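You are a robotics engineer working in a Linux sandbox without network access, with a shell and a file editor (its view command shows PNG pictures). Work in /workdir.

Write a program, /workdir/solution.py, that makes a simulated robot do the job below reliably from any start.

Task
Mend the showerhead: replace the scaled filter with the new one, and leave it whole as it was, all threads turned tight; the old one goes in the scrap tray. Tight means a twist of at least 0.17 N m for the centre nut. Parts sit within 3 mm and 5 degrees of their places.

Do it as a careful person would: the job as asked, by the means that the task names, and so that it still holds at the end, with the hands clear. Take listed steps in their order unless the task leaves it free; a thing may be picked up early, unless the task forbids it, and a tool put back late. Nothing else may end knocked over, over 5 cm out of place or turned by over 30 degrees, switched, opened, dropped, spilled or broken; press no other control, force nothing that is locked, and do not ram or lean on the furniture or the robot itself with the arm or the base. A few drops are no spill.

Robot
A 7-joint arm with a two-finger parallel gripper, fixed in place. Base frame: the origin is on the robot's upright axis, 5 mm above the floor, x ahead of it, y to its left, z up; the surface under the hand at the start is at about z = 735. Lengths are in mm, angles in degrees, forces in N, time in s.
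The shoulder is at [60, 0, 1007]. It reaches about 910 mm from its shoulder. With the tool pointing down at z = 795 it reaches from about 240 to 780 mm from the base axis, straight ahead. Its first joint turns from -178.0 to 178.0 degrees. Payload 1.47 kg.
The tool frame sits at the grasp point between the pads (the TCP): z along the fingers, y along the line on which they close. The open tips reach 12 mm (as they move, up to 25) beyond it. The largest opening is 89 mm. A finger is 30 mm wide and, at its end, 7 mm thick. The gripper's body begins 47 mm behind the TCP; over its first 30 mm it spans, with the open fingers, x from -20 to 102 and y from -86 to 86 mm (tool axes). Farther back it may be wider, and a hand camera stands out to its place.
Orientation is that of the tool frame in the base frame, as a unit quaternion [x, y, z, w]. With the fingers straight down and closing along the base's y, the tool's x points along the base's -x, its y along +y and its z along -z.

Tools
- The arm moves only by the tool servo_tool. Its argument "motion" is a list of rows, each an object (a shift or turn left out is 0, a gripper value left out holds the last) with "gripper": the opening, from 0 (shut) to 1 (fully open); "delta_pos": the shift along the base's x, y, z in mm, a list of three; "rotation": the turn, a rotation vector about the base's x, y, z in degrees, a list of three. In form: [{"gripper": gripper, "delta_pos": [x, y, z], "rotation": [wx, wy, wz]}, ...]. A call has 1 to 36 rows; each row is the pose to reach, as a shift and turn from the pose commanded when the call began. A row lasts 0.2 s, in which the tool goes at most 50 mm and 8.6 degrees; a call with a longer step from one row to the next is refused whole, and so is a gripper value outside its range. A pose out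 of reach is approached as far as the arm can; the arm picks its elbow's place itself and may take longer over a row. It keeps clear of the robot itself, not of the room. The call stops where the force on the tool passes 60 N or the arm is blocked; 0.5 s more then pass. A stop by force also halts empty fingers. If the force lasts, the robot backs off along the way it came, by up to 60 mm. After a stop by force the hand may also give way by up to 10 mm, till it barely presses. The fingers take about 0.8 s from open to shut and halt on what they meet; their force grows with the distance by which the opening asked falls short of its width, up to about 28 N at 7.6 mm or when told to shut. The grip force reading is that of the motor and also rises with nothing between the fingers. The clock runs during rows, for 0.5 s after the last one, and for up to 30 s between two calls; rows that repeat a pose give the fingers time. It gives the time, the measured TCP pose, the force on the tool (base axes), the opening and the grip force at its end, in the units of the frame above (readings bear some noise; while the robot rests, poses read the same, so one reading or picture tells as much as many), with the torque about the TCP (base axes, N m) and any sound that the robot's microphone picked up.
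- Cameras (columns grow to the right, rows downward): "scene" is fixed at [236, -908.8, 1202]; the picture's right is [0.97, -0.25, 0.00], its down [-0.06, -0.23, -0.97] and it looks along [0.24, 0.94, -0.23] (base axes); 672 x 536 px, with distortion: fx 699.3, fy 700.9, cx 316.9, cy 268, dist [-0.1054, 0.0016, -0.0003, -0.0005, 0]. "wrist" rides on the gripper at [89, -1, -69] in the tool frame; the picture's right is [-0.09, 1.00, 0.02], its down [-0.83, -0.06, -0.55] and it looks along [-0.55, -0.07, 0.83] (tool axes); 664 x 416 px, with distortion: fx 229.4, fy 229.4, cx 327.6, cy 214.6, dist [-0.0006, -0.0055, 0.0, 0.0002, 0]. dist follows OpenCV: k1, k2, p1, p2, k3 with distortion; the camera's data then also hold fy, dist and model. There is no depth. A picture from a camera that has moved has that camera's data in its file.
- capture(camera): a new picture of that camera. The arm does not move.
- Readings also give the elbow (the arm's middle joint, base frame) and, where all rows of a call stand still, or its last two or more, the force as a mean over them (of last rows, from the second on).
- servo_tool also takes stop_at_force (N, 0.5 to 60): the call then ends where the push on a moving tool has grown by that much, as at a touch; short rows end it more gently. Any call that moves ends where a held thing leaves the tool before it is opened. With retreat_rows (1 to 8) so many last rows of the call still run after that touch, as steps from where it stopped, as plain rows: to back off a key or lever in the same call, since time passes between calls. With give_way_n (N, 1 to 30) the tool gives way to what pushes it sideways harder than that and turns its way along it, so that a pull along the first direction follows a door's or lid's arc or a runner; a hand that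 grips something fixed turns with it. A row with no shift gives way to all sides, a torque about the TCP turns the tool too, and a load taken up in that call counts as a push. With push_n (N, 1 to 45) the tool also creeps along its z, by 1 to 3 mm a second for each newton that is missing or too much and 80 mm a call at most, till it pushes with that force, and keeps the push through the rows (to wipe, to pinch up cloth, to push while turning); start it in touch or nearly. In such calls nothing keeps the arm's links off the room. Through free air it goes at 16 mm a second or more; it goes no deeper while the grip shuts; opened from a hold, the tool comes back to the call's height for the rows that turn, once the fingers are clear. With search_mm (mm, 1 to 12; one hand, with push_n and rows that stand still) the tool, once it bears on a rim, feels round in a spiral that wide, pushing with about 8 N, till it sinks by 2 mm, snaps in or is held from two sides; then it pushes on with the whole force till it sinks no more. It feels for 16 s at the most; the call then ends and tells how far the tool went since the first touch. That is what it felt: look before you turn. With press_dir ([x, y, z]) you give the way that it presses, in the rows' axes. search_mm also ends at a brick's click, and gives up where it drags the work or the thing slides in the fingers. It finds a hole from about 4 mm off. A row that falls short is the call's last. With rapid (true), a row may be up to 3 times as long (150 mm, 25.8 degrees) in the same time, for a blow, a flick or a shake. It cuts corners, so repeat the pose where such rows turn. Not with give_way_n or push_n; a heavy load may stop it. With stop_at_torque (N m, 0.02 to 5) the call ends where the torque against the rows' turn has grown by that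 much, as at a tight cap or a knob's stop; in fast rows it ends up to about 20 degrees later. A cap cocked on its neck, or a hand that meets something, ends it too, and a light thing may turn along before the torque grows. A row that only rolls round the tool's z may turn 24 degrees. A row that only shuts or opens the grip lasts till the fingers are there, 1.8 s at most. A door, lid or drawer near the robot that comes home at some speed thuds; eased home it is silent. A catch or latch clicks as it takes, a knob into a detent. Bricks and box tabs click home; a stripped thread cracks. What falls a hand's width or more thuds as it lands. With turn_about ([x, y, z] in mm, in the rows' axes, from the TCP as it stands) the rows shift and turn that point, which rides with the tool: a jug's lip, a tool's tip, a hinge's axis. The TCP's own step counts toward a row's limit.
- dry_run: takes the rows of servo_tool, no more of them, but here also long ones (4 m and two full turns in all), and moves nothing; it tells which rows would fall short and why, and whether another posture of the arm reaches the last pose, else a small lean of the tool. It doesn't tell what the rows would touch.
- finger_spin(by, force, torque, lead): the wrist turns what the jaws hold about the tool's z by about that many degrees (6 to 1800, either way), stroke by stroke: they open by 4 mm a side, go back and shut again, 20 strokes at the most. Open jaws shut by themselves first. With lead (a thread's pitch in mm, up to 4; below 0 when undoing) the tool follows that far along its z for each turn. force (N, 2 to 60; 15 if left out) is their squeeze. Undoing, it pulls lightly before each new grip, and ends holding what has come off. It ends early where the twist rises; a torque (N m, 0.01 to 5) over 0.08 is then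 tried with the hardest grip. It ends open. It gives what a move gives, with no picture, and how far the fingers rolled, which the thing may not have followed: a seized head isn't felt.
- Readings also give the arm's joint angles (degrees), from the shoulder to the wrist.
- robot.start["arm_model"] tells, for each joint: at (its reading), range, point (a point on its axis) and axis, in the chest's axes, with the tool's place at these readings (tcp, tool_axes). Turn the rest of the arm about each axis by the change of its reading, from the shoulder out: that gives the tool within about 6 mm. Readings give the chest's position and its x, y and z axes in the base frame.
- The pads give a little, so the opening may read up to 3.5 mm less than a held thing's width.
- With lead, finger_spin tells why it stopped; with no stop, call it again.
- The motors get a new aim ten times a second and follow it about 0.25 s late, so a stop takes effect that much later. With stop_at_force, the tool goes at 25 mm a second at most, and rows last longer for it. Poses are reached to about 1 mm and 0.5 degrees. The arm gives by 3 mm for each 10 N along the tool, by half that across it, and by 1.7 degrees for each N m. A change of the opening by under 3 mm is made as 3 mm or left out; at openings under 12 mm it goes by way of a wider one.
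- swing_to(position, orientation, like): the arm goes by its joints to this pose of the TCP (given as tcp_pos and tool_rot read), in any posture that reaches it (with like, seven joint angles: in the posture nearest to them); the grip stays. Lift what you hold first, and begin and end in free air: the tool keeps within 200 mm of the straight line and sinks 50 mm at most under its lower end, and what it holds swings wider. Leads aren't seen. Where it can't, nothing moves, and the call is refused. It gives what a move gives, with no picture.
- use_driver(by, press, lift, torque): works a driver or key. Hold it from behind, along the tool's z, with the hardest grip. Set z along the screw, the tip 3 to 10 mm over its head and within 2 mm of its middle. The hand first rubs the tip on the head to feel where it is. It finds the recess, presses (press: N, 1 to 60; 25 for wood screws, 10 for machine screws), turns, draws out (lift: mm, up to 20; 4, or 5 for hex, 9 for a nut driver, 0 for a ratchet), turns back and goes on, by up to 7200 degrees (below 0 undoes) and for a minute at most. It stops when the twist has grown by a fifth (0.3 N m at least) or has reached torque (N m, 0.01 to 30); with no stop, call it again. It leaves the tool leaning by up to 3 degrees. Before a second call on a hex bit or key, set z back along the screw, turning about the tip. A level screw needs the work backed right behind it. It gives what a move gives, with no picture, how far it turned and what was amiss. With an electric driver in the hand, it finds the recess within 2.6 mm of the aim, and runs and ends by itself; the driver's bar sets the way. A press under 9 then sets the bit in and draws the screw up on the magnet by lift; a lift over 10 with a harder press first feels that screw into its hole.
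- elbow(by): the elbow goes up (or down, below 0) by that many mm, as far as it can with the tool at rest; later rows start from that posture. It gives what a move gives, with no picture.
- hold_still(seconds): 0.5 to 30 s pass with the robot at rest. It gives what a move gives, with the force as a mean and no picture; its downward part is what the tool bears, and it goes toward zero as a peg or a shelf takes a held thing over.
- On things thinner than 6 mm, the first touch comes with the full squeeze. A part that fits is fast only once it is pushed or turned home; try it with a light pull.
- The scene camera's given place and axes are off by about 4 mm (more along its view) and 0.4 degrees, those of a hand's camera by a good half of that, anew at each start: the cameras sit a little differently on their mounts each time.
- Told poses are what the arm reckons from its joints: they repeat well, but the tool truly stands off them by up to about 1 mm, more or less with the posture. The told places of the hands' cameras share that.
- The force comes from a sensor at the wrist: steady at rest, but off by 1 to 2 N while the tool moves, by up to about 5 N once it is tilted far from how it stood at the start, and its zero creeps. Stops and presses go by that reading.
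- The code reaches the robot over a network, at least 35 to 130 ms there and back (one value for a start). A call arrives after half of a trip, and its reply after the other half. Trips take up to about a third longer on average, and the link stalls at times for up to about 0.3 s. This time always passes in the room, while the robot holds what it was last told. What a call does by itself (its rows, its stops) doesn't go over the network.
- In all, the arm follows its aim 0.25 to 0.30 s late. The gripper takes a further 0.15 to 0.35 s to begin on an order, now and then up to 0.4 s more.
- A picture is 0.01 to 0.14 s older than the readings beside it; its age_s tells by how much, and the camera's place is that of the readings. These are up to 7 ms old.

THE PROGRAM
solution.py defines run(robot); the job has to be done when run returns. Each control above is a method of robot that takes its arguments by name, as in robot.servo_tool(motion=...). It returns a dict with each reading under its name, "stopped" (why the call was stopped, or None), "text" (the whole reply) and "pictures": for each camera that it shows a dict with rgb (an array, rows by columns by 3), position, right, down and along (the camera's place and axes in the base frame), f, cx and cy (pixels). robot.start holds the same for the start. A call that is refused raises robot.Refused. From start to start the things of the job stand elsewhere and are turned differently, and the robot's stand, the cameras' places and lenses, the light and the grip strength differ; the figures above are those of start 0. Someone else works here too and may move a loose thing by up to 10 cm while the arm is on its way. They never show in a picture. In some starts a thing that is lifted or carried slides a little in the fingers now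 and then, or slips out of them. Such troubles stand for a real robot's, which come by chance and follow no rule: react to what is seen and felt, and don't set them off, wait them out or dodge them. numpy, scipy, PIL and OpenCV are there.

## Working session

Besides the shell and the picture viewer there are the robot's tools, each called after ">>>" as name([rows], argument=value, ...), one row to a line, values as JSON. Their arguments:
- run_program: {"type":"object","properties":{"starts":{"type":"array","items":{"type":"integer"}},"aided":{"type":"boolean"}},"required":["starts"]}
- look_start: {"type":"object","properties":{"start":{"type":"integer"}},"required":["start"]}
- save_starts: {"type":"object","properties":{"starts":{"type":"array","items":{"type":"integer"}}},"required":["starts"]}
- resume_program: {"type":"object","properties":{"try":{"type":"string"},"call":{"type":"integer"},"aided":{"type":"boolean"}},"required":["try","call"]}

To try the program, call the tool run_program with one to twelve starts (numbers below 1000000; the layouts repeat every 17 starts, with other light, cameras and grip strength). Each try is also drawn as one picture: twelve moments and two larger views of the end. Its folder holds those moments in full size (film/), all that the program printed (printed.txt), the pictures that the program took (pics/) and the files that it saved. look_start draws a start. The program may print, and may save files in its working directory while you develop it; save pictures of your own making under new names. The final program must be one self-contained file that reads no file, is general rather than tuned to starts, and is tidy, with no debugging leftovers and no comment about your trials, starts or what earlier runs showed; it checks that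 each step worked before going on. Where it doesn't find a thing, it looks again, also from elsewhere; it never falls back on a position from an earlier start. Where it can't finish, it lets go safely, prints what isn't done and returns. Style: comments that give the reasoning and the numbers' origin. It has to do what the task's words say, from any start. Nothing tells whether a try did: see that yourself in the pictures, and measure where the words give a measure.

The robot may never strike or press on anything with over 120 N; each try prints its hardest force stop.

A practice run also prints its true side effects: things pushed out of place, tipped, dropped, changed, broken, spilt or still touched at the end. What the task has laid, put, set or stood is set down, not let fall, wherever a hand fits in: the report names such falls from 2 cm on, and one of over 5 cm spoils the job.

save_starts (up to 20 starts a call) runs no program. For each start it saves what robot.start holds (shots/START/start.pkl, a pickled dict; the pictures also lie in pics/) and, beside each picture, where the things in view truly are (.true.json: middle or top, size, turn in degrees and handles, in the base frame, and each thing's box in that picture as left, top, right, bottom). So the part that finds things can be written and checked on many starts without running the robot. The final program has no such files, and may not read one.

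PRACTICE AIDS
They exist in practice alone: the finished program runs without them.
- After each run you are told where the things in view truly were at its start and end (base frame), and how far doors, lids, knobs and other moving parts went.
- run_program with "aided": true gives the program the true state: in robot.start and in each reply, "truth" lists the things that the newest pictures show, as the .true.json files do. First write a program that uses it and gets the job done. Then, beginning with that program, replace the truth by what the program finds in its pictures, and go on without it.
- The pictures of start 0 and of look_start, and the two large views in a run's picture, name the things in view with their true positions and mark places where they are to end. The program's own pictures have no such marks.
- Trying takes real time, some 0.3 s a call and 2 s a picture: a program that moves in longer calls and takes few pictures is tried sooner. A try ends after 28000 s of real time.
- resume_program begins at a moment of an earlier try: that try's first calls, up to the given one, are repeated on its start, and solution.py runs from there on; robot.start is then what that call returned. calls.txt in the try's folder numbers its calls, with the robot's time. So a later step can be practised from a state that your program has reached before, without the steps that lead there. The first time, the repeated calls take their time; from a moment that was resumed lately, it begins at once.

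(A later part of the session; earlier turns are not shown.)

>>> run_program(starts=[173,145,176,177,178,179,180,181,185,186,203,220])

```text
start 173: the program ran to its end; ended at 780 s after 493 calls; force stops 0; side effects: none; picture: runs/038_start173/film.png
truly, at the start (base frame, mm): filter middle [489.0, 339.0, 750.0], turned -103.0 degrees; spray face middle [579.0, 278.0, 798.0], turned -97.0 degrees; centre nut middle [579.0, 278.0, 819.0], turned 171.0 degrees; scrap top [684.0, 15.0, 741.0], turned -102.0 degrees; shower gel bottle middle [444.0, 2.0, 830.0], turned 110.0 degrees; scrap tray middle [684.0, 15.0, 750.0], turned -102.0 degrees
truly, at the end (base frame, mm): spray face middle [578.0, 279.0, 798.0], turned -100.0 degrees; centre nut middle [579.0, 278.0, 819.0], turned -55.0 degrees; scaled filter middle [685.0, 18.0, 754.0], turned -100.0 degrees; scrap top [684.0, 15.0, 741.0], turned -102.0 degrees; junior shampoo bottle middle [520.0, 461.0, 840.0], turned -88.0 degrees; brown bottle middle [358.0, 264.0, 798.0], turned 140.0 degrees; shower gel bottle middle [444.0, 2.0, 830.0], turned 110.0 degrees; leaflet middle [863.0, 114.0, 863.0], turned -100.0 degrees; scrap tray middle [684.0, 15.0, 750.0], turned -102.0 degrees
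The centre nut is down on the face and tight at 0.40 N m.
The showerhead is mended.

start 145: the program ran to its end; ended at 703 s after 358 calls; force stops 0; side effects: none; picture: runs/038_start145/film.png
truly, at the start (base frame, mm): filter middle [332.0, 577.0, 748.0], turned -81.0 degrees; spray face middle [471.0, 471.0, 798.0], turned -77.0 degrees; centre nut middle [471.0, 471.0, 822.0], turned -6.0 degrees; scrap top [670.0, 242.0, 738.0], turned -86.0 degrees; scrap tray middle [670.0, 242.0, 746.0], turned -86.0 degrees
truly, at the end (base frame, mm): filter middle [332.0, 577.0, 748.0], turned -81.0 degrees; spreader disc middle [472.0, 471.0, 804.0], turned -77.0 degrees; centre nut middle [353.0, 434.0, 742.0], turned 84.0 degrees; scaled filter middle [472.0, 471.0, 785.0], turned -77.0 degrees; scrap top [670.0, 242.0, 738.0], turned -86.0 degrees; leaflet middle [792.0, 497.0, 868.0], turned -72.0 degrees; scrap tray middle [670.0, 242.0, 746.0], turned -86.0 degrees; emptied perforated bin middle [246.0, 762.0, 914.0], turned -85.0 degrees
Mishap: the spray face slipped out of the fingers.
Stopped: the spray face is not to be seen. Not done: take off the spray face, take off the spreader disc, scrap the scaled filter, fit the new filter, refit the spreader disc, refit the spray face, screw the centre nut tight.

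start 176: the program ran to its end; ended at 727 s after 461 calls; force stops 0; side effects: none; picture: runs/038_start176/film.png
truly, at the start (base frame, mm): filter middle [687.0, -298.0, 748.0], turned 24.0 degrees; spray face middle [508.0, -358.0, 798.0], turned -139.0 degrees; centre nut middle [508.0, -358.0, 821.0], turned 175.0 degrees; scrap top [407.0, -648.0, 739.0], turned -134.0 degrees; spray bottle middle [306.0, -321.0, 870.0], turned 1.0 degrees
truly, at the end (base frame, mm): spray face middle [508.0, -358.0, 798.0], turned -140.0 degrees; centre nut middle [508.0, -358.0, 820.0], turned -14.0 degrees; scaled filter middle [406.0, -650.0, 752.0], turned -109.0 degrees; scrap top [407.0, -648.0, 739.0], turned -134.0 degrees; spray bottle middle [306.0, -321.0, 870.0], turned 1.0 degrees; leaflet middle [806.0, -532.0, 874.0], turned -143.0 degrees; scrap tray middle [407.0, -648.0, 747.0], turned -134.0 degrees
The centre nut is down on the face and tight at 0.41 N m.
The showerhead is mended.

start 177: the program ran to its end; ended at 792 s after 490 calls; force stops 0; side effects: none; picture: runs/038_start177/film.png
truly, at the start (base frame, mm): filter middle [476.0, 479.0, 752.0], turned -162.0 degrees; spray face middle [581.0, 363.0, 799.0], turned -82.0 degrees; centre nut middle [581.0, 363.0, 821.0], turned -116.0 degrees; scrap top [739.0, 118.0, 743.0], turned -70.0 degrees; shower gel bottle middle [480.0, 145.0, 832.0], turned -123.0 degrees; scrap tray middle [739.0, 118.0, 751.0], turned -70.0 degrees; leaflet middle [787.0, 519.0, 877.0], turned -97.0 degrees
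truly, at the end (base frame, mm): spray face middle [582.0, 364.0, 799.0], turned -90.0 degrees; centre nut middle [581.0, 363.0, 820.0], turned 1.0 degrees; scaled filter middle [737.0, 121.0, 756.0], turned -82.0 degrees; scrap top [739.0, 118.0, 743.0], turned -70.0 degrees; shower gel bottle middle [480.0, 145.0, 832.0], turned -123.0 degrees; leaflet middle [787.0, 519.0, 877.0], turned -97.0 degrees; scrap tray middle [739.0, 118.0, 751.0], turned -70.0 degrees
The centre nut is down on the face and tight at 0.37 N m.
The showerhead is mended.

start 178: the program ran to its end; ended at 854 s after 510 calls; force stops 0; side effects: none; picture: runs/038_start178/film.png
truly, at the start (base frame, mm): filter middle [490.0, 219.0, 748.0], turned 131.0 degrees; spray face middle [593.0, 90.0, 797.0], turned -93.0 degrees; centre nut middle [593.0, 90.0, 819.0], turned -169.0 degrees; scrap top [705.0, -170.0, 739.0], turned -107.0 degrees; scrap tray middle [705.0, -170.0, 747.0], turned -107.0 degrees
truly, at the end (base frame, mm): spray face middle [594.0, 90.0, 797.0], turned -90.0 degrees; centre nut middle [593.0, 90.0, 818.0], turned -6.0 degrees; scaled filter middle [701.0, -170.0, 752.0], turned -89.0 degrees; scrap top [705.0, -171.0, 739.0], turned -107.0 degrees; scrap tray middle [705.0, -171.0, 747.0], turned -107.0 degrees; leaflet middle [943.0, 143.0, 869.0], turned -89.0 degrees; emptied perforated bin middle [566.0, 469.0, 915.0], turned -72.0 degrees
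Mishap: the spray face slipped out of the fingers.
The centre nut is down on the face and tight at 0.42 N m.
The showerhead is mended.

start 179: the program ran to its end; ended at 1047 s after 588 calls; force stops 0; side effects: none; picture: runs/038_start179/film.png
truly, at the start (base frame, mm): filter middle [332.0, 577.0, 748.0], turned -81.0 degrees; spray face middle [471.0, 471.0, 798.0], turned -77.0 degrees; centre nut middle [471.0, 471.0, 822.0], turned -6.0 degrees; scrap top [670.0, 242.0, 738.0], turned -86.0 degrees; junior shampoo bottle middle [330.0, 453.0, 837.0], turned 112.0 degrees
truly, at the end (base frame, mm): spray face middle [471.0, 471.0, 798.0], turned -77.0 degrees; centre nut middle [471.0, 471.0, 820.0], turned -35.0 degrees; scaled filter middle [665.0, 244.0, 752.0], turned -96.0 degrees; scrap top [670.0, 242.0, 738.0], turned -86.0 degrees; junior shampoo bottle middle [330.0, 453.0, 837.0], turned 112.0 degrees; leaflet middle [792.0, 497.0, 868.0], turned -72.0 degrees; scrap tray middle [670.0, 242.0, 746.0], turned -86.0 degrees
The centre nut is down on the face and tight at 0.38 N m.
The showerhead is mended.

start 180: the program ran to its end; ended at 902 s after 562 calls; force stops 0; side effects: none; picture: runs/038_start180/film.png
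truly, at the start (base frame, mm): filter middle [695.0, 262.0, 749.0], turned 77.0 degrees; spray face middle [579.0, 270.0, 799.0], turned -92.0 degrees; centre nut middle [579.0, 270.0, 820.0], turned -92.0 degrees; scrap top [683.0, 21.0, 739.0], turned -105.0 degrees
truly, at the end (base frame, mm): spray face middle [580.0, 271.0, 799.0], turned -93.0 degrees; centre nut middle [579.0, 270.0, 820.0], turned 131.0 degrees; scaled filter middle [682.0, 24.0, 753.0], turned -92.0 degrees; scrap top [683.0, 21.0, 739.0], turned -105.0 degrees; brown bottle middle [453.0, 149.0, 796.0], turned -33.0 degrees; leaflet middle [908.0, 258.0, 868.0], turned -91.0 degrees; scrap tray middle [683.0, 21.0, 747.0], turned -105.0 degrees
The centre nut is down on the face and tight at 0.42 N m.
The showerhead is mended.

start 181: the program ran to its end; ended at 771 s after 483 calls; force stops 0; side effects: none; picture: runs/038_start181/film.png
truly, at the start (base frame, mm): filter middle [674.0, 330.0, 758.0], turned -172.0 degrees; spray face middle [632.0, 222.0, 807.0], turned -101.0 degrees; centre nut middle [632.0, 222.0, 829.0], turned 115.0 degrees; scrap top [709.0, -65.0, 749.0], turned -118.0 degrees; tumbler middle [480.0, 34.0, 791.0], turned -71.0 degrees
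truly, at the end (base frame, mm): spray face middle [632.0, 222.0, 807.0], turned -102.0 degrees; centre nut middle [632.0, 222.0, 828.0], turned 64.0 degrees; scaled filter middle [711.0, -63.0, 762.0], turned -99.0 degrees; scrap top [709.0, -65.0, 749.0], turned -118.0 degrees; leaflet middle [908.0, 297.0, 879.0], turned -115.0 degrees; tumbler middle [480.0, 34.0, 791.0], turned -71.0 degrees; scrap tray middle [709.0, -65.0, 757.0], turned -118.0 degrees
The centre nut is down on the face and tight at 0.36 N m.
The showerhead is mended.

start 185: the program ran to its end; ended at 918 s after 548 calls; force stops 0; side effects: none; picture: runs/038_start185/film.png
truly, at the start (base frame, mm): filter middle [558.0, 357.0, 754.0], turned 154.0 degrees; spray face middle [533.0, 244.0, 803.0], turned -91.0 degrees; centre nut middle [533.0, 244.0, 825.0], turned 120.0 degrees; scrap top [664.0, -25.0, 745.0], turned -87.0 degrees; scrap tray middle [664.0, -25.0, 753.0], turned -87.0 degrees
truly, at the end (base frame, mm): spray face middle [532.0, 244.0, 803.0], turned -91.0 degrees; centre nut middle [533.0, 244.0, 824.0], turned -62.0 degrees; scaled filter middle [664.0, -22.0, 758.0], turned -89.0 degrees; scrap top [664.0, -25.0, 745.0], turned -87.0 degrees; junior shampoo bottle middle [387.0, 241.0, 843.0], turned 106.0 degrees; leaflet middle [774.0, 356.0, 884.0], turned -93.0 degrees; tumbler middle [437.0, 459.0, 787.0], turned -1.0 degrees; scrap tray middle [664.0, -25.0, 753.0], turned -87.0 degrees
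The centre nut is down on the face and tight at 0.37 N m.
The showerhead is mended.

start 186: the program ran to its end; ended at 1512 s after 946 calls; force stops 0; side effects: none; picture: runs/038_start186/film.png
truly, at the start (base frame, mm): filter middle [596.0, 446.0, 758.0], turned 101.0 degrees; spray face middle [507.0, 442.0, 805.0], turned -79.0 degrees; centre nut middle [507.0, 442.0, 825.0], turned -79.0 degrees; scrap top [667.0, 220.0, 749.0], turned -88.0 degrees; toilet roll middle [487.0, 143.0, 794.0], turned 0.0 degrees
truly, at the end (base frame, mm): spray face middle [507.0, 441.0, 805.0], turned -176.0 degrees; centre nut middle [507.0, 442.0, 825.0], turned -15.0 degrees; scaled filter middle [670.0, 221.0, 762.0], turned -85.0 degrees; scrap top [667.0, 220.0, 749.0], turned -88.0 degrees; emptied perforated bin middle [323.0, 379.0, 925.0], turned 40.0 degrees; leaflet middle [754.0, 561.0, 886.0], turned -91.0 degrees; toilet roll middle [487.0, 143.0, 794.0], turned 0.0 degrees; scrap tray middle [667.0, 220.0, 757.0], turned -88.0 degrees
The centre nut is down on the face and tight at 0.40 N m.
The showerhead is mended.

start 203: the program ran to its end; ended at 1789 s after 1146 calls; force stops 1, the hardest at 113 N; side effects: bin is still touched; picture: runs/038_start203/film.png
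truly, at the start (base frame, mm): filter middle [596.0, 446.0, 758.0], turned 101.0 degrees; spray face middle [507.0, 442.0, 805.0], turned -79.0 degrees; centre nut middle [507.0, 442.0, 825.0], turned -79.0 degrees; scrap top [667.0, 220.0, 749.0], turned -88.0 degrees; perforated bin middle [340.0, 342.0, 925.0], turned 41.0 degrees
truly, at the end (base frame, mm): filter middle [507.0, 442.0, 793.0], turned 141.0 degrees; spreader disc middle [454.0, 432.0, 757.0], turned 84.0 degrees; spray face middle [585.0, 105.0, 758.0], turned -79.0 degrees; centre nut middle [513.0, 178.0, 752.0], turned -90.0 degrees; scaled filter middle [670.0, 220.0, 762.0], turned -78.0 degrees; scrap top [667.0, 220.0, 749.0], turned -88.0 degrees; perforated bin middle [357.0, 331.0, 931.0], turned 43.0 degrees; junior shampoo bottle middle [480.0, 683.0, 847.0], turned 104.0 degrees; leaflet middle [754.0, 561.0, 886.0], turned -91.0 degrees; scrap tray middle [667.0, 220.0, 757.0], turned -88.0 degrees
Mishap: the fingers didn't get a proper hold of the spreader disc.
Mishap: the fingers didn't get a proper hold of the spreader disc.
Mishap: the fingers didn't get a proper hold of the spreader disc.
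Mishap: the fingers didn't get a proper hold of the spreader disc.
Mishap: the fingers didn't get a proper hold of the spreader disc.
Mishap: the spreader disc slipped out of the fingers.
Mishap: the fingers didn't get a proper hold of the spreader disc.
Mishap: the fingers didn't get a proper hold of the spreader disc.
Mishap: the fingers didn't get a proper hold of the spreader disc.
Mishap: the fingers didn't get a proper hold of the spreader disc.
Mishap: the arm was stopped on its way.
Mishap: the arm was stopped on its way.
Stopped: 12 attempts have failed. Not done: refit the spreader disc, refit the spray face, screw the centre nut tight.

start 220: the program ran to its end; ended at 897 s after 548 calls; force stops 0; side effects: none; picture: runs/038_start220/film.png
truly, at the start (base frame, mm): filter middle [596.0, 446.0, 758.0], turned 101.0 degrees; spray face middle [507.0, 442.0, 805.0], turned -79.0 degrees; centre nut middle [507.0, 442.0, 825.0], turned -79.0 degrees; scrap top [667.0, 220.0, 749.0], turned -88.0 degrees; toilet roll middle [329.0, 350.0, 794.0], turned 0.0 degrees
truly, at the end (base frame, mm): spray face middle [508.0, 442.0, 805.0], turned -79.0 degrees; centre nut middle [507.0, 442.0, 825.0], turned 100.0 degrees; scaled filter middle [670.0, 217.0, 762.0], turned -79.0 degrees; scrap top [667.0, 220.0, 749.0], turned -88.0 degrees; tumbler middle [530.0, 611.0, 791.0], turned -101.0 degrees; toilet roll middle [329.0, 350.0, 794.0], turned 0.0 degrees; leaflet middle [754.0, 561.0, 886.0], turned -91.0 degrees; scrap tray middle [667.0, 220.0, 757.0], turned -88.0 degrees
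The centre nut is down on the face and tight at 0.38 N m.
The showerhead is mended.
```

```bash
cd /workdir; grep -n -A14 "choose_grip spray face" runs/038_start145/mycalls.txt | cut -c1-230 | tail -12; grep "fit_body" runs/038_start145/log.txt | cut -c1-200; echo; grep -n "release\|PRINT\|choose_grip spreader\|fit_body\|righting\|SUM\|swivel" runs/038_start203/log.txt | cut -c1-200
```

```text
244-242 hold sighted/approach 398.9  F [0.1, 0.0, 0.2] Tz 0.02 o 72.9 j3 10.2 mean force: [0.23, -0.09, 0.18]
245-# fit_top pic35 sighted/approach spray face [471.38 471.78 812.84] off [-0.08  0.1 ] k 1.000 s 0.74 
246-244 serv grasp/take 400.8 (([471.4,471.8,842.3,48.9,0.]),([0.2,-0.6,0.3])) F [0.2, 0.0, 0.3] Tz 0.01 o 72.9 j3 10.0
247-245 serv feel/grasp 403.0 (([471.4,471.8,819.1,48.9,0.]),([0.3,-0.4,0.])) F [0.2, -0.2, 0.4] Tz 0.03 o 72.9 j3 9.8
248-246 serv grip/grasp 405.8 (([471.4,471.8,819.1,48.9,0.]),([0.3,-0.4,0.5])) F [0.1, -0.3, 2.1] Tz 0.04 o 56.5 j3 9.8 mean force: [0.21, -0.16, 0.62]
249-247 hold take/move 406.9  F [0.3, 0.0, 3.0] Tz 0.02 o 56.5 j3 9.9 mean force: [0.18, -0.2, 2.68]
250-249 serv lift/take 409.1 (([471.4,471.8,872.5,48.9,0.]),([0.3,-0.7,-0.3])) F [0.0, -0.1, -0.5] Tz 0.02 o 56.5 j3 10.5
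251-250 serv travel/set_down 411.4 (([387.4,315.7,804.8,48.9,0.]),([55.6,102.5,60.7])) F [-0.2, -0.1, 0.2] Tz 0.02 o 6.3 j3 11.0 stopped in row 7: the held thing left the tool; the commanded pose is now the measured one
252-251 serv check_held/travel 412.3 (([443.,418.2,895.5,48.5,0.2]),([-0.4,-0.2,-0.6])) F [-0.1, -0.2, 0.1] Tz 0.02 o 0.0 j3 11.4
253-# PRINT Mishap: the spray face slipped out of the fingers.
254-252 serv grip/travel 414.2 (([443.,418.2,895.5,48.5,0.2]),([0.3,0.1,-0.1])) F [0.1, 0.0, 0.3] Tz 0.02 o 88.8 j3 11.3 mean force: [0.12, -0.12, 0.28] heard: thud
255-253 serv travel/look_round 418.8 (([454.5,390.6,904.7,-67.5,0.]),([-0.6,-0.3,-0.])) F [0.2, 0.0, 0.3] Tz 0.0 o 88.8 j3 -5.0
fit_body spray face n 3211 s 0.39 [467.63 513.72 761.9 ] tilt 80 
fit_body spray face n 183 s 0.36 [446.69 515.38 754.6 ] tilt 78 
fit_body spray face n 3028 s 0.37 [507.64 475.4  751.06] tilt 88 
fit_body spray face n 181 s 0.32 [514.15 458.15 752.2 ] tilt 52 
fit_body spray face n 2847 s 0.35 [486.57 420.16 793.48] tilt 86 
fit_body spray face n 407 s 0.34 [488.94 420.31 787.02] tilt 82 
fit_body spray face n 2440 s 0.31 [517.69 422.02 759.14] tilt 90 
fit_body spray face n 94 s 0.34 [518.24 416.34 768.33] tilt 88 
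fit_body spray face n 9571 s 0.37 [343.36 579.49 753.35] tilt 17 
fit_body spray face n 249 s 0.34 [328.82 588.33 759.19] tilt 25 
fit_body spray face n 9322 s 0.33 [483.23 421.97 797.13] tilt 86 
fit_body spray face n 515 s 0.32 [489.41 419.84 783.66] tilt 84 
fit_body spray face n 8807 s 0.32 [518.89 433.42 750.85] tilt 85 
fit_body spray face n 35 s 0.29 [523.28 412.72 761.67] tilt 89 
fit_body spray face n 8772 s 0.29 [531.38 399.02 756.22] tilt 86 

10:choose_swivel 65.0
24:release centre nut [514.45 177.01 758.85] over table 0.24 over seat [   5.97 -264.36  -73.61] in hand [ 4.88  0.   16.97] t 703.4
34:release spray face [586.45 104.37 771.46] over table -0.18 over seat [  78.   -337.04  -47.1 ] in hand [ 3.72  0.   10.52] t 778.6
36:choose_grip spreader disc [508.22 441.44 834.25  -5.45 -16.  ] roll -50
38:release spreader disc [460.09 212.97 752.74] over table -0.42 over seat [ -48.36 -228.45  -61.7 ] in hand [ 5.67  0.   18.92] t 815.1
43:release scaled filter [671.88 218.97 775.52] over table 4.74 over seat [ 163.43 -222.45  -30.6 ] in hand [ 4.56  0.   14.9 ] t 850.5
50:release new filter [508.37 441.61 805.89] over table 35.11 over seat [-0.08  0.2  -0.23] in hand [ 3.7   0.   14.77] t 894.3
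52:choose_grip spreader disc [460.02 212.97 772.98  -5.45 -16.  ] roll -33
54:PRINT Mishap: the fingers didn't get a proper hold of the spreader disc.
55:choose_grip spreader disc [460.08 213.04 772.98  -5.45 -16.  ] roll -33
58:fit_body spreader disc n 919 s 0.55 [401.64 183.27 749.23] tilt 7 
59:fit_body spreader disc n 422 s 0.74 [401.01 184.31 745.53] tilt 8 
61:righting_grip (array([400.69, 173.01, 773.81,  88.39,  43.  ]), 35.488488388721656, 0.0) roll 61
62:release spreader disc [460.78 213.4  753.89] over table 0.72 over seat [ -47.67 -228.02  -60.55] in hand [-8.61  0.   25.04] t 987.2
64:fit_body spreader disc n 928 s 0.53 [462.42 213.47 745.59] tilt 19 
65:fit_body spreader disc n 444 s 0.51 [460.53 211.55 746.75] tilt 13 
67:righting_grip (array([461.35, 208.2 , 772.52, -76.16, -12.  ]), -24.517848818962733, 0.0) roll -104
68:PRINT Mishap: the fingers didn't get a proper hold of the spreader disc.
69:fit_body spreader disc n 897 s 0.53 [447.45 214.21 748.  ] tilt 18 
70:fit_body spreader disc n 422 s 0.52 [448.75 215.9  751.71] tilt 12 
72:righting_grip (array([453.21, 214.01, 773.27, -22.95, -17.  ]), -28.742674928586382, 0.0) roll -52
73:release spreader disc [461.23 231.25 759.19] over table 6.02 over seat [ -47.22 -210.17  -55.25] in hand [-0.03  0.   18.73] t 1133.1
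75:fit_body spreader disc n 879 s 0.54 [461.29 231.48 744.01] tilt 16 
76:fit_body spreader disc n 431 s 0.55 [463.22 230.81 753.65] tilt 18 
78:righting_grip (array([467.82, 229.29, 773.27, -18.21, -17.  ]), -32.0, 2.7806459833742636) roll -48
79:release spreader disc [459.98 231.63 760.68] over table 7.51 over seat [ -48.47 -209.78  -53.76] in hand [ 0.21  0.   17.73] t 1197.9
81:fit_body spreader disc n 861 s 0.61 [458.7  232.35 742.94] tilt 11 
82:fit_body spreader disc n 438 s 0.55 [459.36 234.12 746.06] tilt 10 
84:righting_grip (array([464.96, 231.43, 773.82, -25.62, -22.  ]), -12.289814238305091, 0.0) roll -55
85:PRINT Mishap: the fingers didn't get a proper hold of the spreader disc.
86:fit_body spreader disc n 866 s 0.59 [459.95 240.57 750.48] tilt 20 
87:fit_body spreader disc n 432 s 0.57 [460.69 242.19 749.2 ] tilt 12 
89:righting_grip (array([474.16, 240.09, 773.82,  -8.85, -22.  ]), -32.0, 2.0588383986668575) roll -39
90:PRINT Mishap: the fingers didn't get a proper hold of the spreader disc.
91:fit_body spreader disc n 827 s 0.58 [454.08 234.47 744.77] tilt 13 
92:fit_body spreader disc n 427 s 0.54 [453.38 233.89 741.3 ] tilt 23 
93:fit_body spreader disc n 400 s 0.31 [523.93 334.13 802.65] tilt 48 
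94:fit_body spreader disc n 326 s 0.46 [527.49 349.77 789.17] tilt 83 
96:righting_grip (array([529.07, 341.5 , 805.53, 100.8 ,  53.  ]), -29.554588786400146, 0.0) roll 65
97:PRINT Mishap: the fingers didn't get a proper hold of the spreader disc.
98:fit_body spreader disc n 889 s 0.51 [460.81 240.79 757.02] tilt 6 
99:fit_body spreader disc n 448 s 0.55 [455.6  233.73 750.6 ] tilt 4 
101:choose_grip spreader disc [458.48 232.35 773.82 -25.58 -24.  ] roll -56
103:PRINT Mishap: the spreader disc slipped out of the fingers.
104:choose_grip spreader disc [508.22 441.44 834.25  -5.55 -16.  ] roll -50
106:choose_grip spreader disc [518.85 440.82 834.25 -15.55 -16.  ] roll -59
108:PRINT Mishap: the fingers didn't get a proper hold of the spreader disc.
109:choose_grip spreader disc [519.66 438.32 834.25  -5.55 -16.  ] roll -49
112:fit_body spreader disc n 794 s 0.66 [452.35 395.16 755.6 ] tilt 21 
113:fit_body spreader disc n 164 s 0.51 [451.21 395.28 752.82] tilt 9 
114:fit_body spreader disc n 630 s 0.56 [495.97 448.07 834.19] tilt 49 
115:fit_body spreader disc n 95 s 0.43 [490.09 429.95 833.88] tilt 36 
116:fit_body spreader disc n 535 s 0.36 [500.35 322.52 756.34] tilt 86 
117:fit_body spreader disc n 61 s 0.42 [516.54 331.15 796.92] tilt 74 
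119:righting_grip (array([518.5 , 331.57, 815.21,  11.96, -32.  ]), 42.07705236201828, 0.0) roll -24
120:PRINT Mishap: the fingers didn't get a proper hold of the spreader disc.
121:fit_body spreader disc n 472 s 0.49 [460.04 395.49 765.26] tilt 83 
122:fit_body spreader disc n 152 s 0.50 [452.02 393.71 752.59] tilt 11 
123:fit_body spreader disc n 320 s 0.43 [505.03 335.73 761.55] tilt 80 
124:fit_body spreader disc n 112 s 0.50 [519.39 333.04 810.57] tilt 77 
126:righting_grip (array([524.05, 334.37, 826.42,  15.94, -17.  ]), 58.0, 2.316399815342919) roll -20
127:PRINT Mishap: the fingers didn't get a proper hold of the spreader disc.
128:fit_body spreader disc n 523 s 0.57 [461.75 395.98 769.43] tilt 85 
129:fit_body spreader disc n 158 s 0.47 [453.86 394.86 756.7 ] tilt 11 
131:righting_grip (array([468.14, 398.18, 774.16,  13.07, -27.  ]), -32.0, 3.8669175557235604) roll -31
132:PRINT Mishap: the fingers didn't get a proper hold of the spreader disc.
133:fit_body spreader disc n 477 s 0.56 [452.13 393.67 750.75] tilt 15 
134:fit_body spreader disc n 177 s 0.53 [452.11 395.72 754.35] tilt 10 
136:righting_grip (array([467.66, 394.97, 774.28,  -2.74, -32.  ]), -32.0, 10.320538972132113) roll -47
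137:PRINT Mishap: the arm was stopped on its way.
138:fit_body spreader disc n 419 s 0.50 [464.39 395.93 747.03] tilt 16 
139:fit_body spreader disc n 297 s 0.47 [464.83 396.67 751.3 ] tilt 10 
141:choose_grip spreader disc [467.92 397.46 773.82  14.45 -24.  ] roll -30
142:PRINT Mishap: the arm was stopped on its way.
143:PRINT Stopped: 12 attempts have failed. Not done: refit the spreader disc, refit the spray face, screw the centre nut tight.
144:SUM calls 1146 t 1788.9 j [ 95. 131.  67. 142.] swivel 65 elbow 90 F 39 tw 0 []
```

View /workdir/runs/038_start145/film.png

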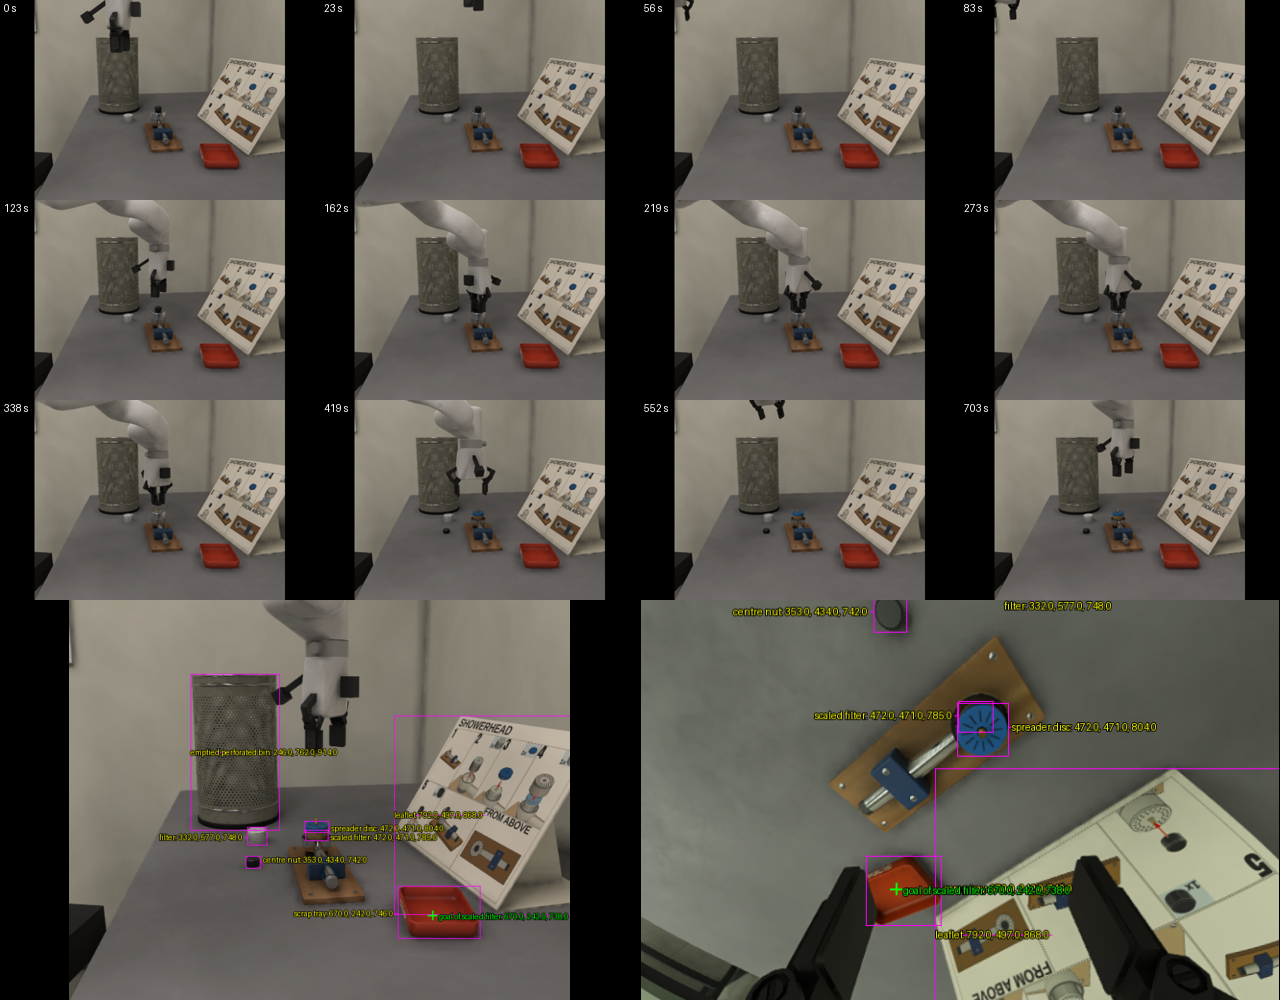

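```bash
cd /workdir && f=runs/038_start203/mycalls.txt; grep -n "grasp/\|/grasp\|PRINT\|stopped\|leant" $f | sed -n '12,200p' | cut -c1-210 | grep -v "grasp/take\|grasp/stand" | sed 's/mean force.*//; s/Tz \S*//'
```

```text
576:570 serv grip/grasp 868.6 (([597.1,446.2,786.5,-65.5,-16.]),([-0.1,-0.8,-0.5])) F [0.6, 0.5, 0.1]  o 37.6 j3 65.3 
606:599 serv feel/grasp 908.9 (([460.1,213.,773.,-5.5,-16.]),([0.,-0.5,-0.6])) F [0.1, 0.1, -0.3]  o 58.8 j3 77.5
607:600 serv grip/grasp 910.8 (([460.1,213.,773.,-5.5,-16.]),([-0.3,-0.3,-0.7])) F [0.3, -0.1, -0.2]  o 0.0 j3 77.5 
608:601 serv grip/grasp 912.4 (([460.1,213.,773.,-5.5,-16.]),([-0.2,-0.4,-0.4])) F [0.3, 0.2, -0.5]  o 58.8 j3 77.6 
610:# PRINT Mishap: the fingers didn't get a proper hold of the spreader disc.
647:637 elbo keep_elbow/grasp 966.0  F [0.2, 1.1, 0.7]  o 58.8 j3 79.0
649:639 serv feel/grasp 969.5 (([400.7,173.,785.7,88.4,43.]),([0.,-0.7,-0.2])) F [0.1, 1.3, 0.6]  o 58.8 j3 70.8
650:640 serv feel/grasp 971.0 (([400.7,173.,773.8,88.4,43.]),([-0.2,0.1,-0.1])) F [0.1, 1.2, 0.6]  o 58.8 j3 68.0
651:641 serv grip/grasp 973.0 (([400.7,173.,773.8,88.4,43.]),([-0.2,-0.1,-0.])) F [0.2, 1.0, 0.7]  o 41.2 j3 68.0 
699:688 elbo keep_elbow/grasp 1050.1  F [0.1, 0.6, -0.4]  o 58.8 j3 85.7
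701:690 serv feel/grasp 1053.6 (([461.4,208.2,784.4,-76.2,-12.]),([0.2,-0.,-0.2])) F [0.0, 0.6, -0.5]  o 58.8 j3 80.4
702:691 serv feel/grasp 1055.0 (([461.4,208.2,772.5,-76.2,-12.]),([0.1,-0.4,-0.3])) F [-0.1, 0.6, -0.7]  o 58.8 j3 78.5
703:692 serv grip/grasp 1057.1 (([461.4,208.2,772.5,-76.2,-12.]),([0.9,0.7,6.8])) F [-0.1, 0.5, -0.2]  o 0.0 j3 79.4 
704:693 serv grip/grasp 1058.7 (([462.3,208.9,779.3,-76.5,-12.1]),([-0.1,0.3,0.])) F [-0.2, 0.6, -0.6]  o 59.1 j3 79.3
706:# PRINT Mishap: the fingers didn't get a proper hold of the spreader disc.
743:731 serv feel/grasp 1119.7 (([453.2,214.,785.1,-23.,-17.]),([-0.3,0.2,-0.2])) F [-0.1, 0.2, -0.8]  o 58.8 j3 79.9
744:732 serv feel/grasp 1121.2 (([453.2,214.,773.3,-23.,-17.]),([-0.3,0.1,0.1])) F [0.0, 0.1, -0.9]  o 58.8 j3 78.8
745:733 serv grip/grasp 1123.2 (([453.2,214.,773.3,-23.,-17.]),([-0.,0.5,0.4])) F [0.4, 0.7, 1.8]  o 40.8 j3 78.8 
787:774 serv feel/grasp 1186.4 (([467.8,229.3,785.1,-18.2,-17.]),([-0.9,0.7,-0.])) F [0.3, 0.0, -1.1]  o 58.8 j3 77.4
788:775 serv feel/grasp 1187.8 (([467.8,229.3,773.3,-18.2,-17.]),([-0.4,0.3,0.1])) F [0.4, 0.2, -1.0]  o 58.8 j3 75.9
789:776 serv grip/grasp 1189.8 (([467.8,229.3,773.3,-18.2,-17.]),([-0.6,0.4,0.4])) F [0.1, 0.1, -1.0]  o 41.2 j3 75.9 
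828:814 elbo keep_elbow/grasp 1249.5  F [0.3, 0.1, -0.8]  o 58.8 j3 80.6
830:816 serv feel/grasp 1253.1 (([465.,231.4,785.7,-25.6,-22.]),([-1.1,0.8,-0.1])) F [0.2, 0.1, -0.8]  o 58.8 j3 76.3
831:817 serv feel/grasp 1254.5 (([465.,231.4,773.8,-25.6,-22.]),([-0.6,0.4,0.6])) F [0.2, 0.3, -0.8]  o 58.8 j3 75.5
832:818 serv grip/grasp 1256.7 (([465.,231.4,773.8,-25.6,-22.]),([0.9,0.4,6.8])) F [0.2, 0.1, 0.2]  o 0.0 j3 75.9 
833:819 serv grip/grasp 1258.3 (([465.9,231.8,780.6,-25.4,-22.]),([0.4,0.1,-0.1])) F [0.2, 0.4, -0.6]  o 59.1 j3 75.8 
835:# PRINT Mishap: the fingers didn't get a proper hold of the spreader disc.
867:852 serv feel/grasp 1312.3 (([474.2,240.1,785.7,-8.9,-22.]),([0.6,0.,-0.2])) F [0.5, 0.1, -0.9]  o 58.8 j3 76.3
868:853 serv feel/grasp 1313.7 (([474.2,240.1,773.8,-8.9,-22.]),([0.3,0.7,-0.])) F [0.4, 0.3, -0.9]  o 58.8 j3 75.0
869:854 serv grip/grasp 1315.8 (([474.2,240.1,773.8,-8.9,-22.]),([2.4,1.6,4.6])) F [2.0, 0.6, 6.9]  o 0.0 j3 75.5 
870:855 serv grip/grasp 1317.9 (([474.2,240.1,773.8,-8.9,-22.]),([2.7,1.9,4.4])) F [0.5, 0.4, -0.8]  o 58.8 j3 75.4 
872:# PRINT Mishap: the fingers didn't get a proper hold of the spreader disc.
916:900 serv feel/grasp 1388.9 (([529.1,341.5,817.4,100.8,53.]),([0.5,0.3,-0.1])) F [0.5, 1.3, 0.8]  o 58.8 j3 71.0
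917:901 serv feel/grasp 1390.6 (([529.1,341.5,805.5,100.8,53.]),([0.4,0.5,3.5])) F [0.7, 1.1, 1.2]  o 58.8 j3 70.2
919:903 serv grip/grasp 1393.2 (([529.1,341.5,810.5,100.8,53.]),([0.4,0.6,0.8])) F [0.2, 0.5, 2.4]  o 0.0 j3 70.4 
920:904 serv grip/grasp 1394.6 (([529.1,341.5,810.5,100.8,53.]),([0.5,0.6,0.4])) F [0.9, 1.3, 0.6]  o 59.1 j3 70.3 
922:# PRINT Mishap: the fingers didn't get a proper hold of the spreader disc.
958:941 serv feel/grasp 1455.9 (([458.8,232.,773.8,-25.6,-24.]),([0.3,0.7,-0.1])) F [0.3, 0.4, -1.0]  o 58.8 j3 75.2
959:942 serv grip/grasp 1457.7 (([458.8,232.,773.8,-25.6,-24.]),([0.2,0.7,-0.1])) F [0.4, 0.4, -0.6]  o 42.4 j3 75.2 
964:948 serv travel/line_up 1467.6 (([511.3,440.1,872.4,-25.5,-24.]),([0.9,-2.6,6.2])) F [0.6, 0.4, -0.8]  o 31.2 j3 73.4 stopped in row 3: the held thing left the tool; the commanded pose is now the mea
966:# PRINT Mishap: the spreader disc slipped out of the fingers.
977:958 serv feel/grasp 1478.8 (([519.7,438.4,834.3,-15.5,-16.]),([0.2,0.1,0.])) F [0.2, 0.3, -1.1]  o 58.8 j3 68.3
978:959 serv grip/grasp 1480.5 (([519.7,438.4,834.3,-15.5,-16.]),([0.,0.,0.2])) F [0.7, 0.7, -1.2]  o 5.2 j3 68.2 
979:960 serv grip/grasp 1482.0 (([519.7,438.4,834.3,-15.5,-16.]),([0.,0.,0.2])) F [0.4, 0.2, -1.1]  o 59.1 j3 68.2 
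981:# PRINT Mishap: the fingers didn't get a proper hold of the spreader disc.
1030:1007 serv feel/grasp 1563.9 (([518.5,331.6,827.1,12.,-32.]),([0.3,0.1,0.1])) F [0.3, 0.2, -1.0]  o 58.8 j3 72.7
1031:1008 serv feel/grasp 1565.4 (([518.5,331.6,815.2,12.,-32.]),([-0.1,0.,0.1])) F [0.1, 0.1, -0.9]  o 58.8 j3 72.0
1032:1009 serv grip/grasp 1567.2 (([518.5,331.6,815.2,12.,-32.]),([-0.1,0.1,0.2])) F [0.0, 0.2, -0.9]  o 0.0 j3 72.0 
1033:1010 serv grip/grasp 1568.9 (([518.5,331.6,815.2,12.,-32.]),([-0.1,0.1,0.2])) F [0.0, 0.1, -1.0]  o 59.1 j3 72.0 
1035:# PRINT Mishap: the fingers didn't get a proper hold of the spreader disc.
1074:1050 elbo keep_elbow/grasp 1632.0  F [-0.3, 0.0, -1.2]  o 58.8 j3 76.6
1076:1052 serv feel/grasp 1635.5 (([524.1,334.4,838.3,15.9,-17.]),([0.,0.6,0.])) F [-0.1, -0.1, -1.2]  o 58.8 j3 74.2
1077:1053 serv feel/grasp 1636.9 (([524.1,334.4,826.4,15.9,-17.]),([0.,0.6,-0.1])) F [0.0, 0.0, -1.1]  o 58.8 j3 74.5
1078:1054 serv grip/grasp 1638.6 (([524.1,334.4,826.4,15.9,-17.]),([-0.1,0.6,0.4])) F [-0.1, 0.0, -1.0]  o 0.0 j3 74.5 
1079:1055 serv grip/grasp 1640.3 (([524.1,334.4,826.4,15.9,-17.]),([-0.1,0.6,0.4])) F [-0.1, 0.1, -1.1]  o 58.8 j3 74.5 
1081:# PRINT Mishap: the fingers didn't get a proper hold of the spreader disc.
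1108:1083 serv feel/grasp 1688.5 (([468.1,398.2,786.,13.1,-27.]),([0.2,0.4,10.3])) F [-0.7, -0.3, -0.4]  o 58.8 j3 72.7
1110:1085 serv grip/grasp 1691.0 (([468.1,398.2,797.8,13.1,-27.]),([0.3,0.5,-0.5])) F [0.0, 0.1, -0.9]  o 0.0 j3 72.7 
1111:1086 serv grip/grasp 1692.6 (([468.1,398.2,797.8,13.1,-27.]),([0.3,0.5,-0.5])) F [-0.1, 0.1, -1.1]  o 58.4 j3 72.7 
1113:# PRINT Mishap: the fingers didn't get a proper hold of the spreader disc.
1141:1115 serv travel/stand_up 1739.0 (([454.9,397.6,1076.7,-2.7,-22.7]),([-11.4,3.,23.4])) F [1.1, 0.8, -2.1]  o 60.1 j3 64.2 stopped in row 3: the held thing left the tool; the commanded pose is now th
1143:# PRINT Mishap: the arm was stopped on its way.
1170:1143 serv travel/approach 1785.6 (([467.9,397.5,871.4,14.5,-24.]),([-19.5,2.9,207.7])) F [-1.6, 3.8, 0.5]  o 64.7 j3 70.1 stopped in row 4: the force on the tool passed its limit at 113 N (the readi
1172:# PRINT Mishap: the arm was stopped on its way.
1173:# PRINT Stopped: 12 attempts have failed. Not done: refit the spreader disc, refit the spray face, screw the centre nut tight.
```

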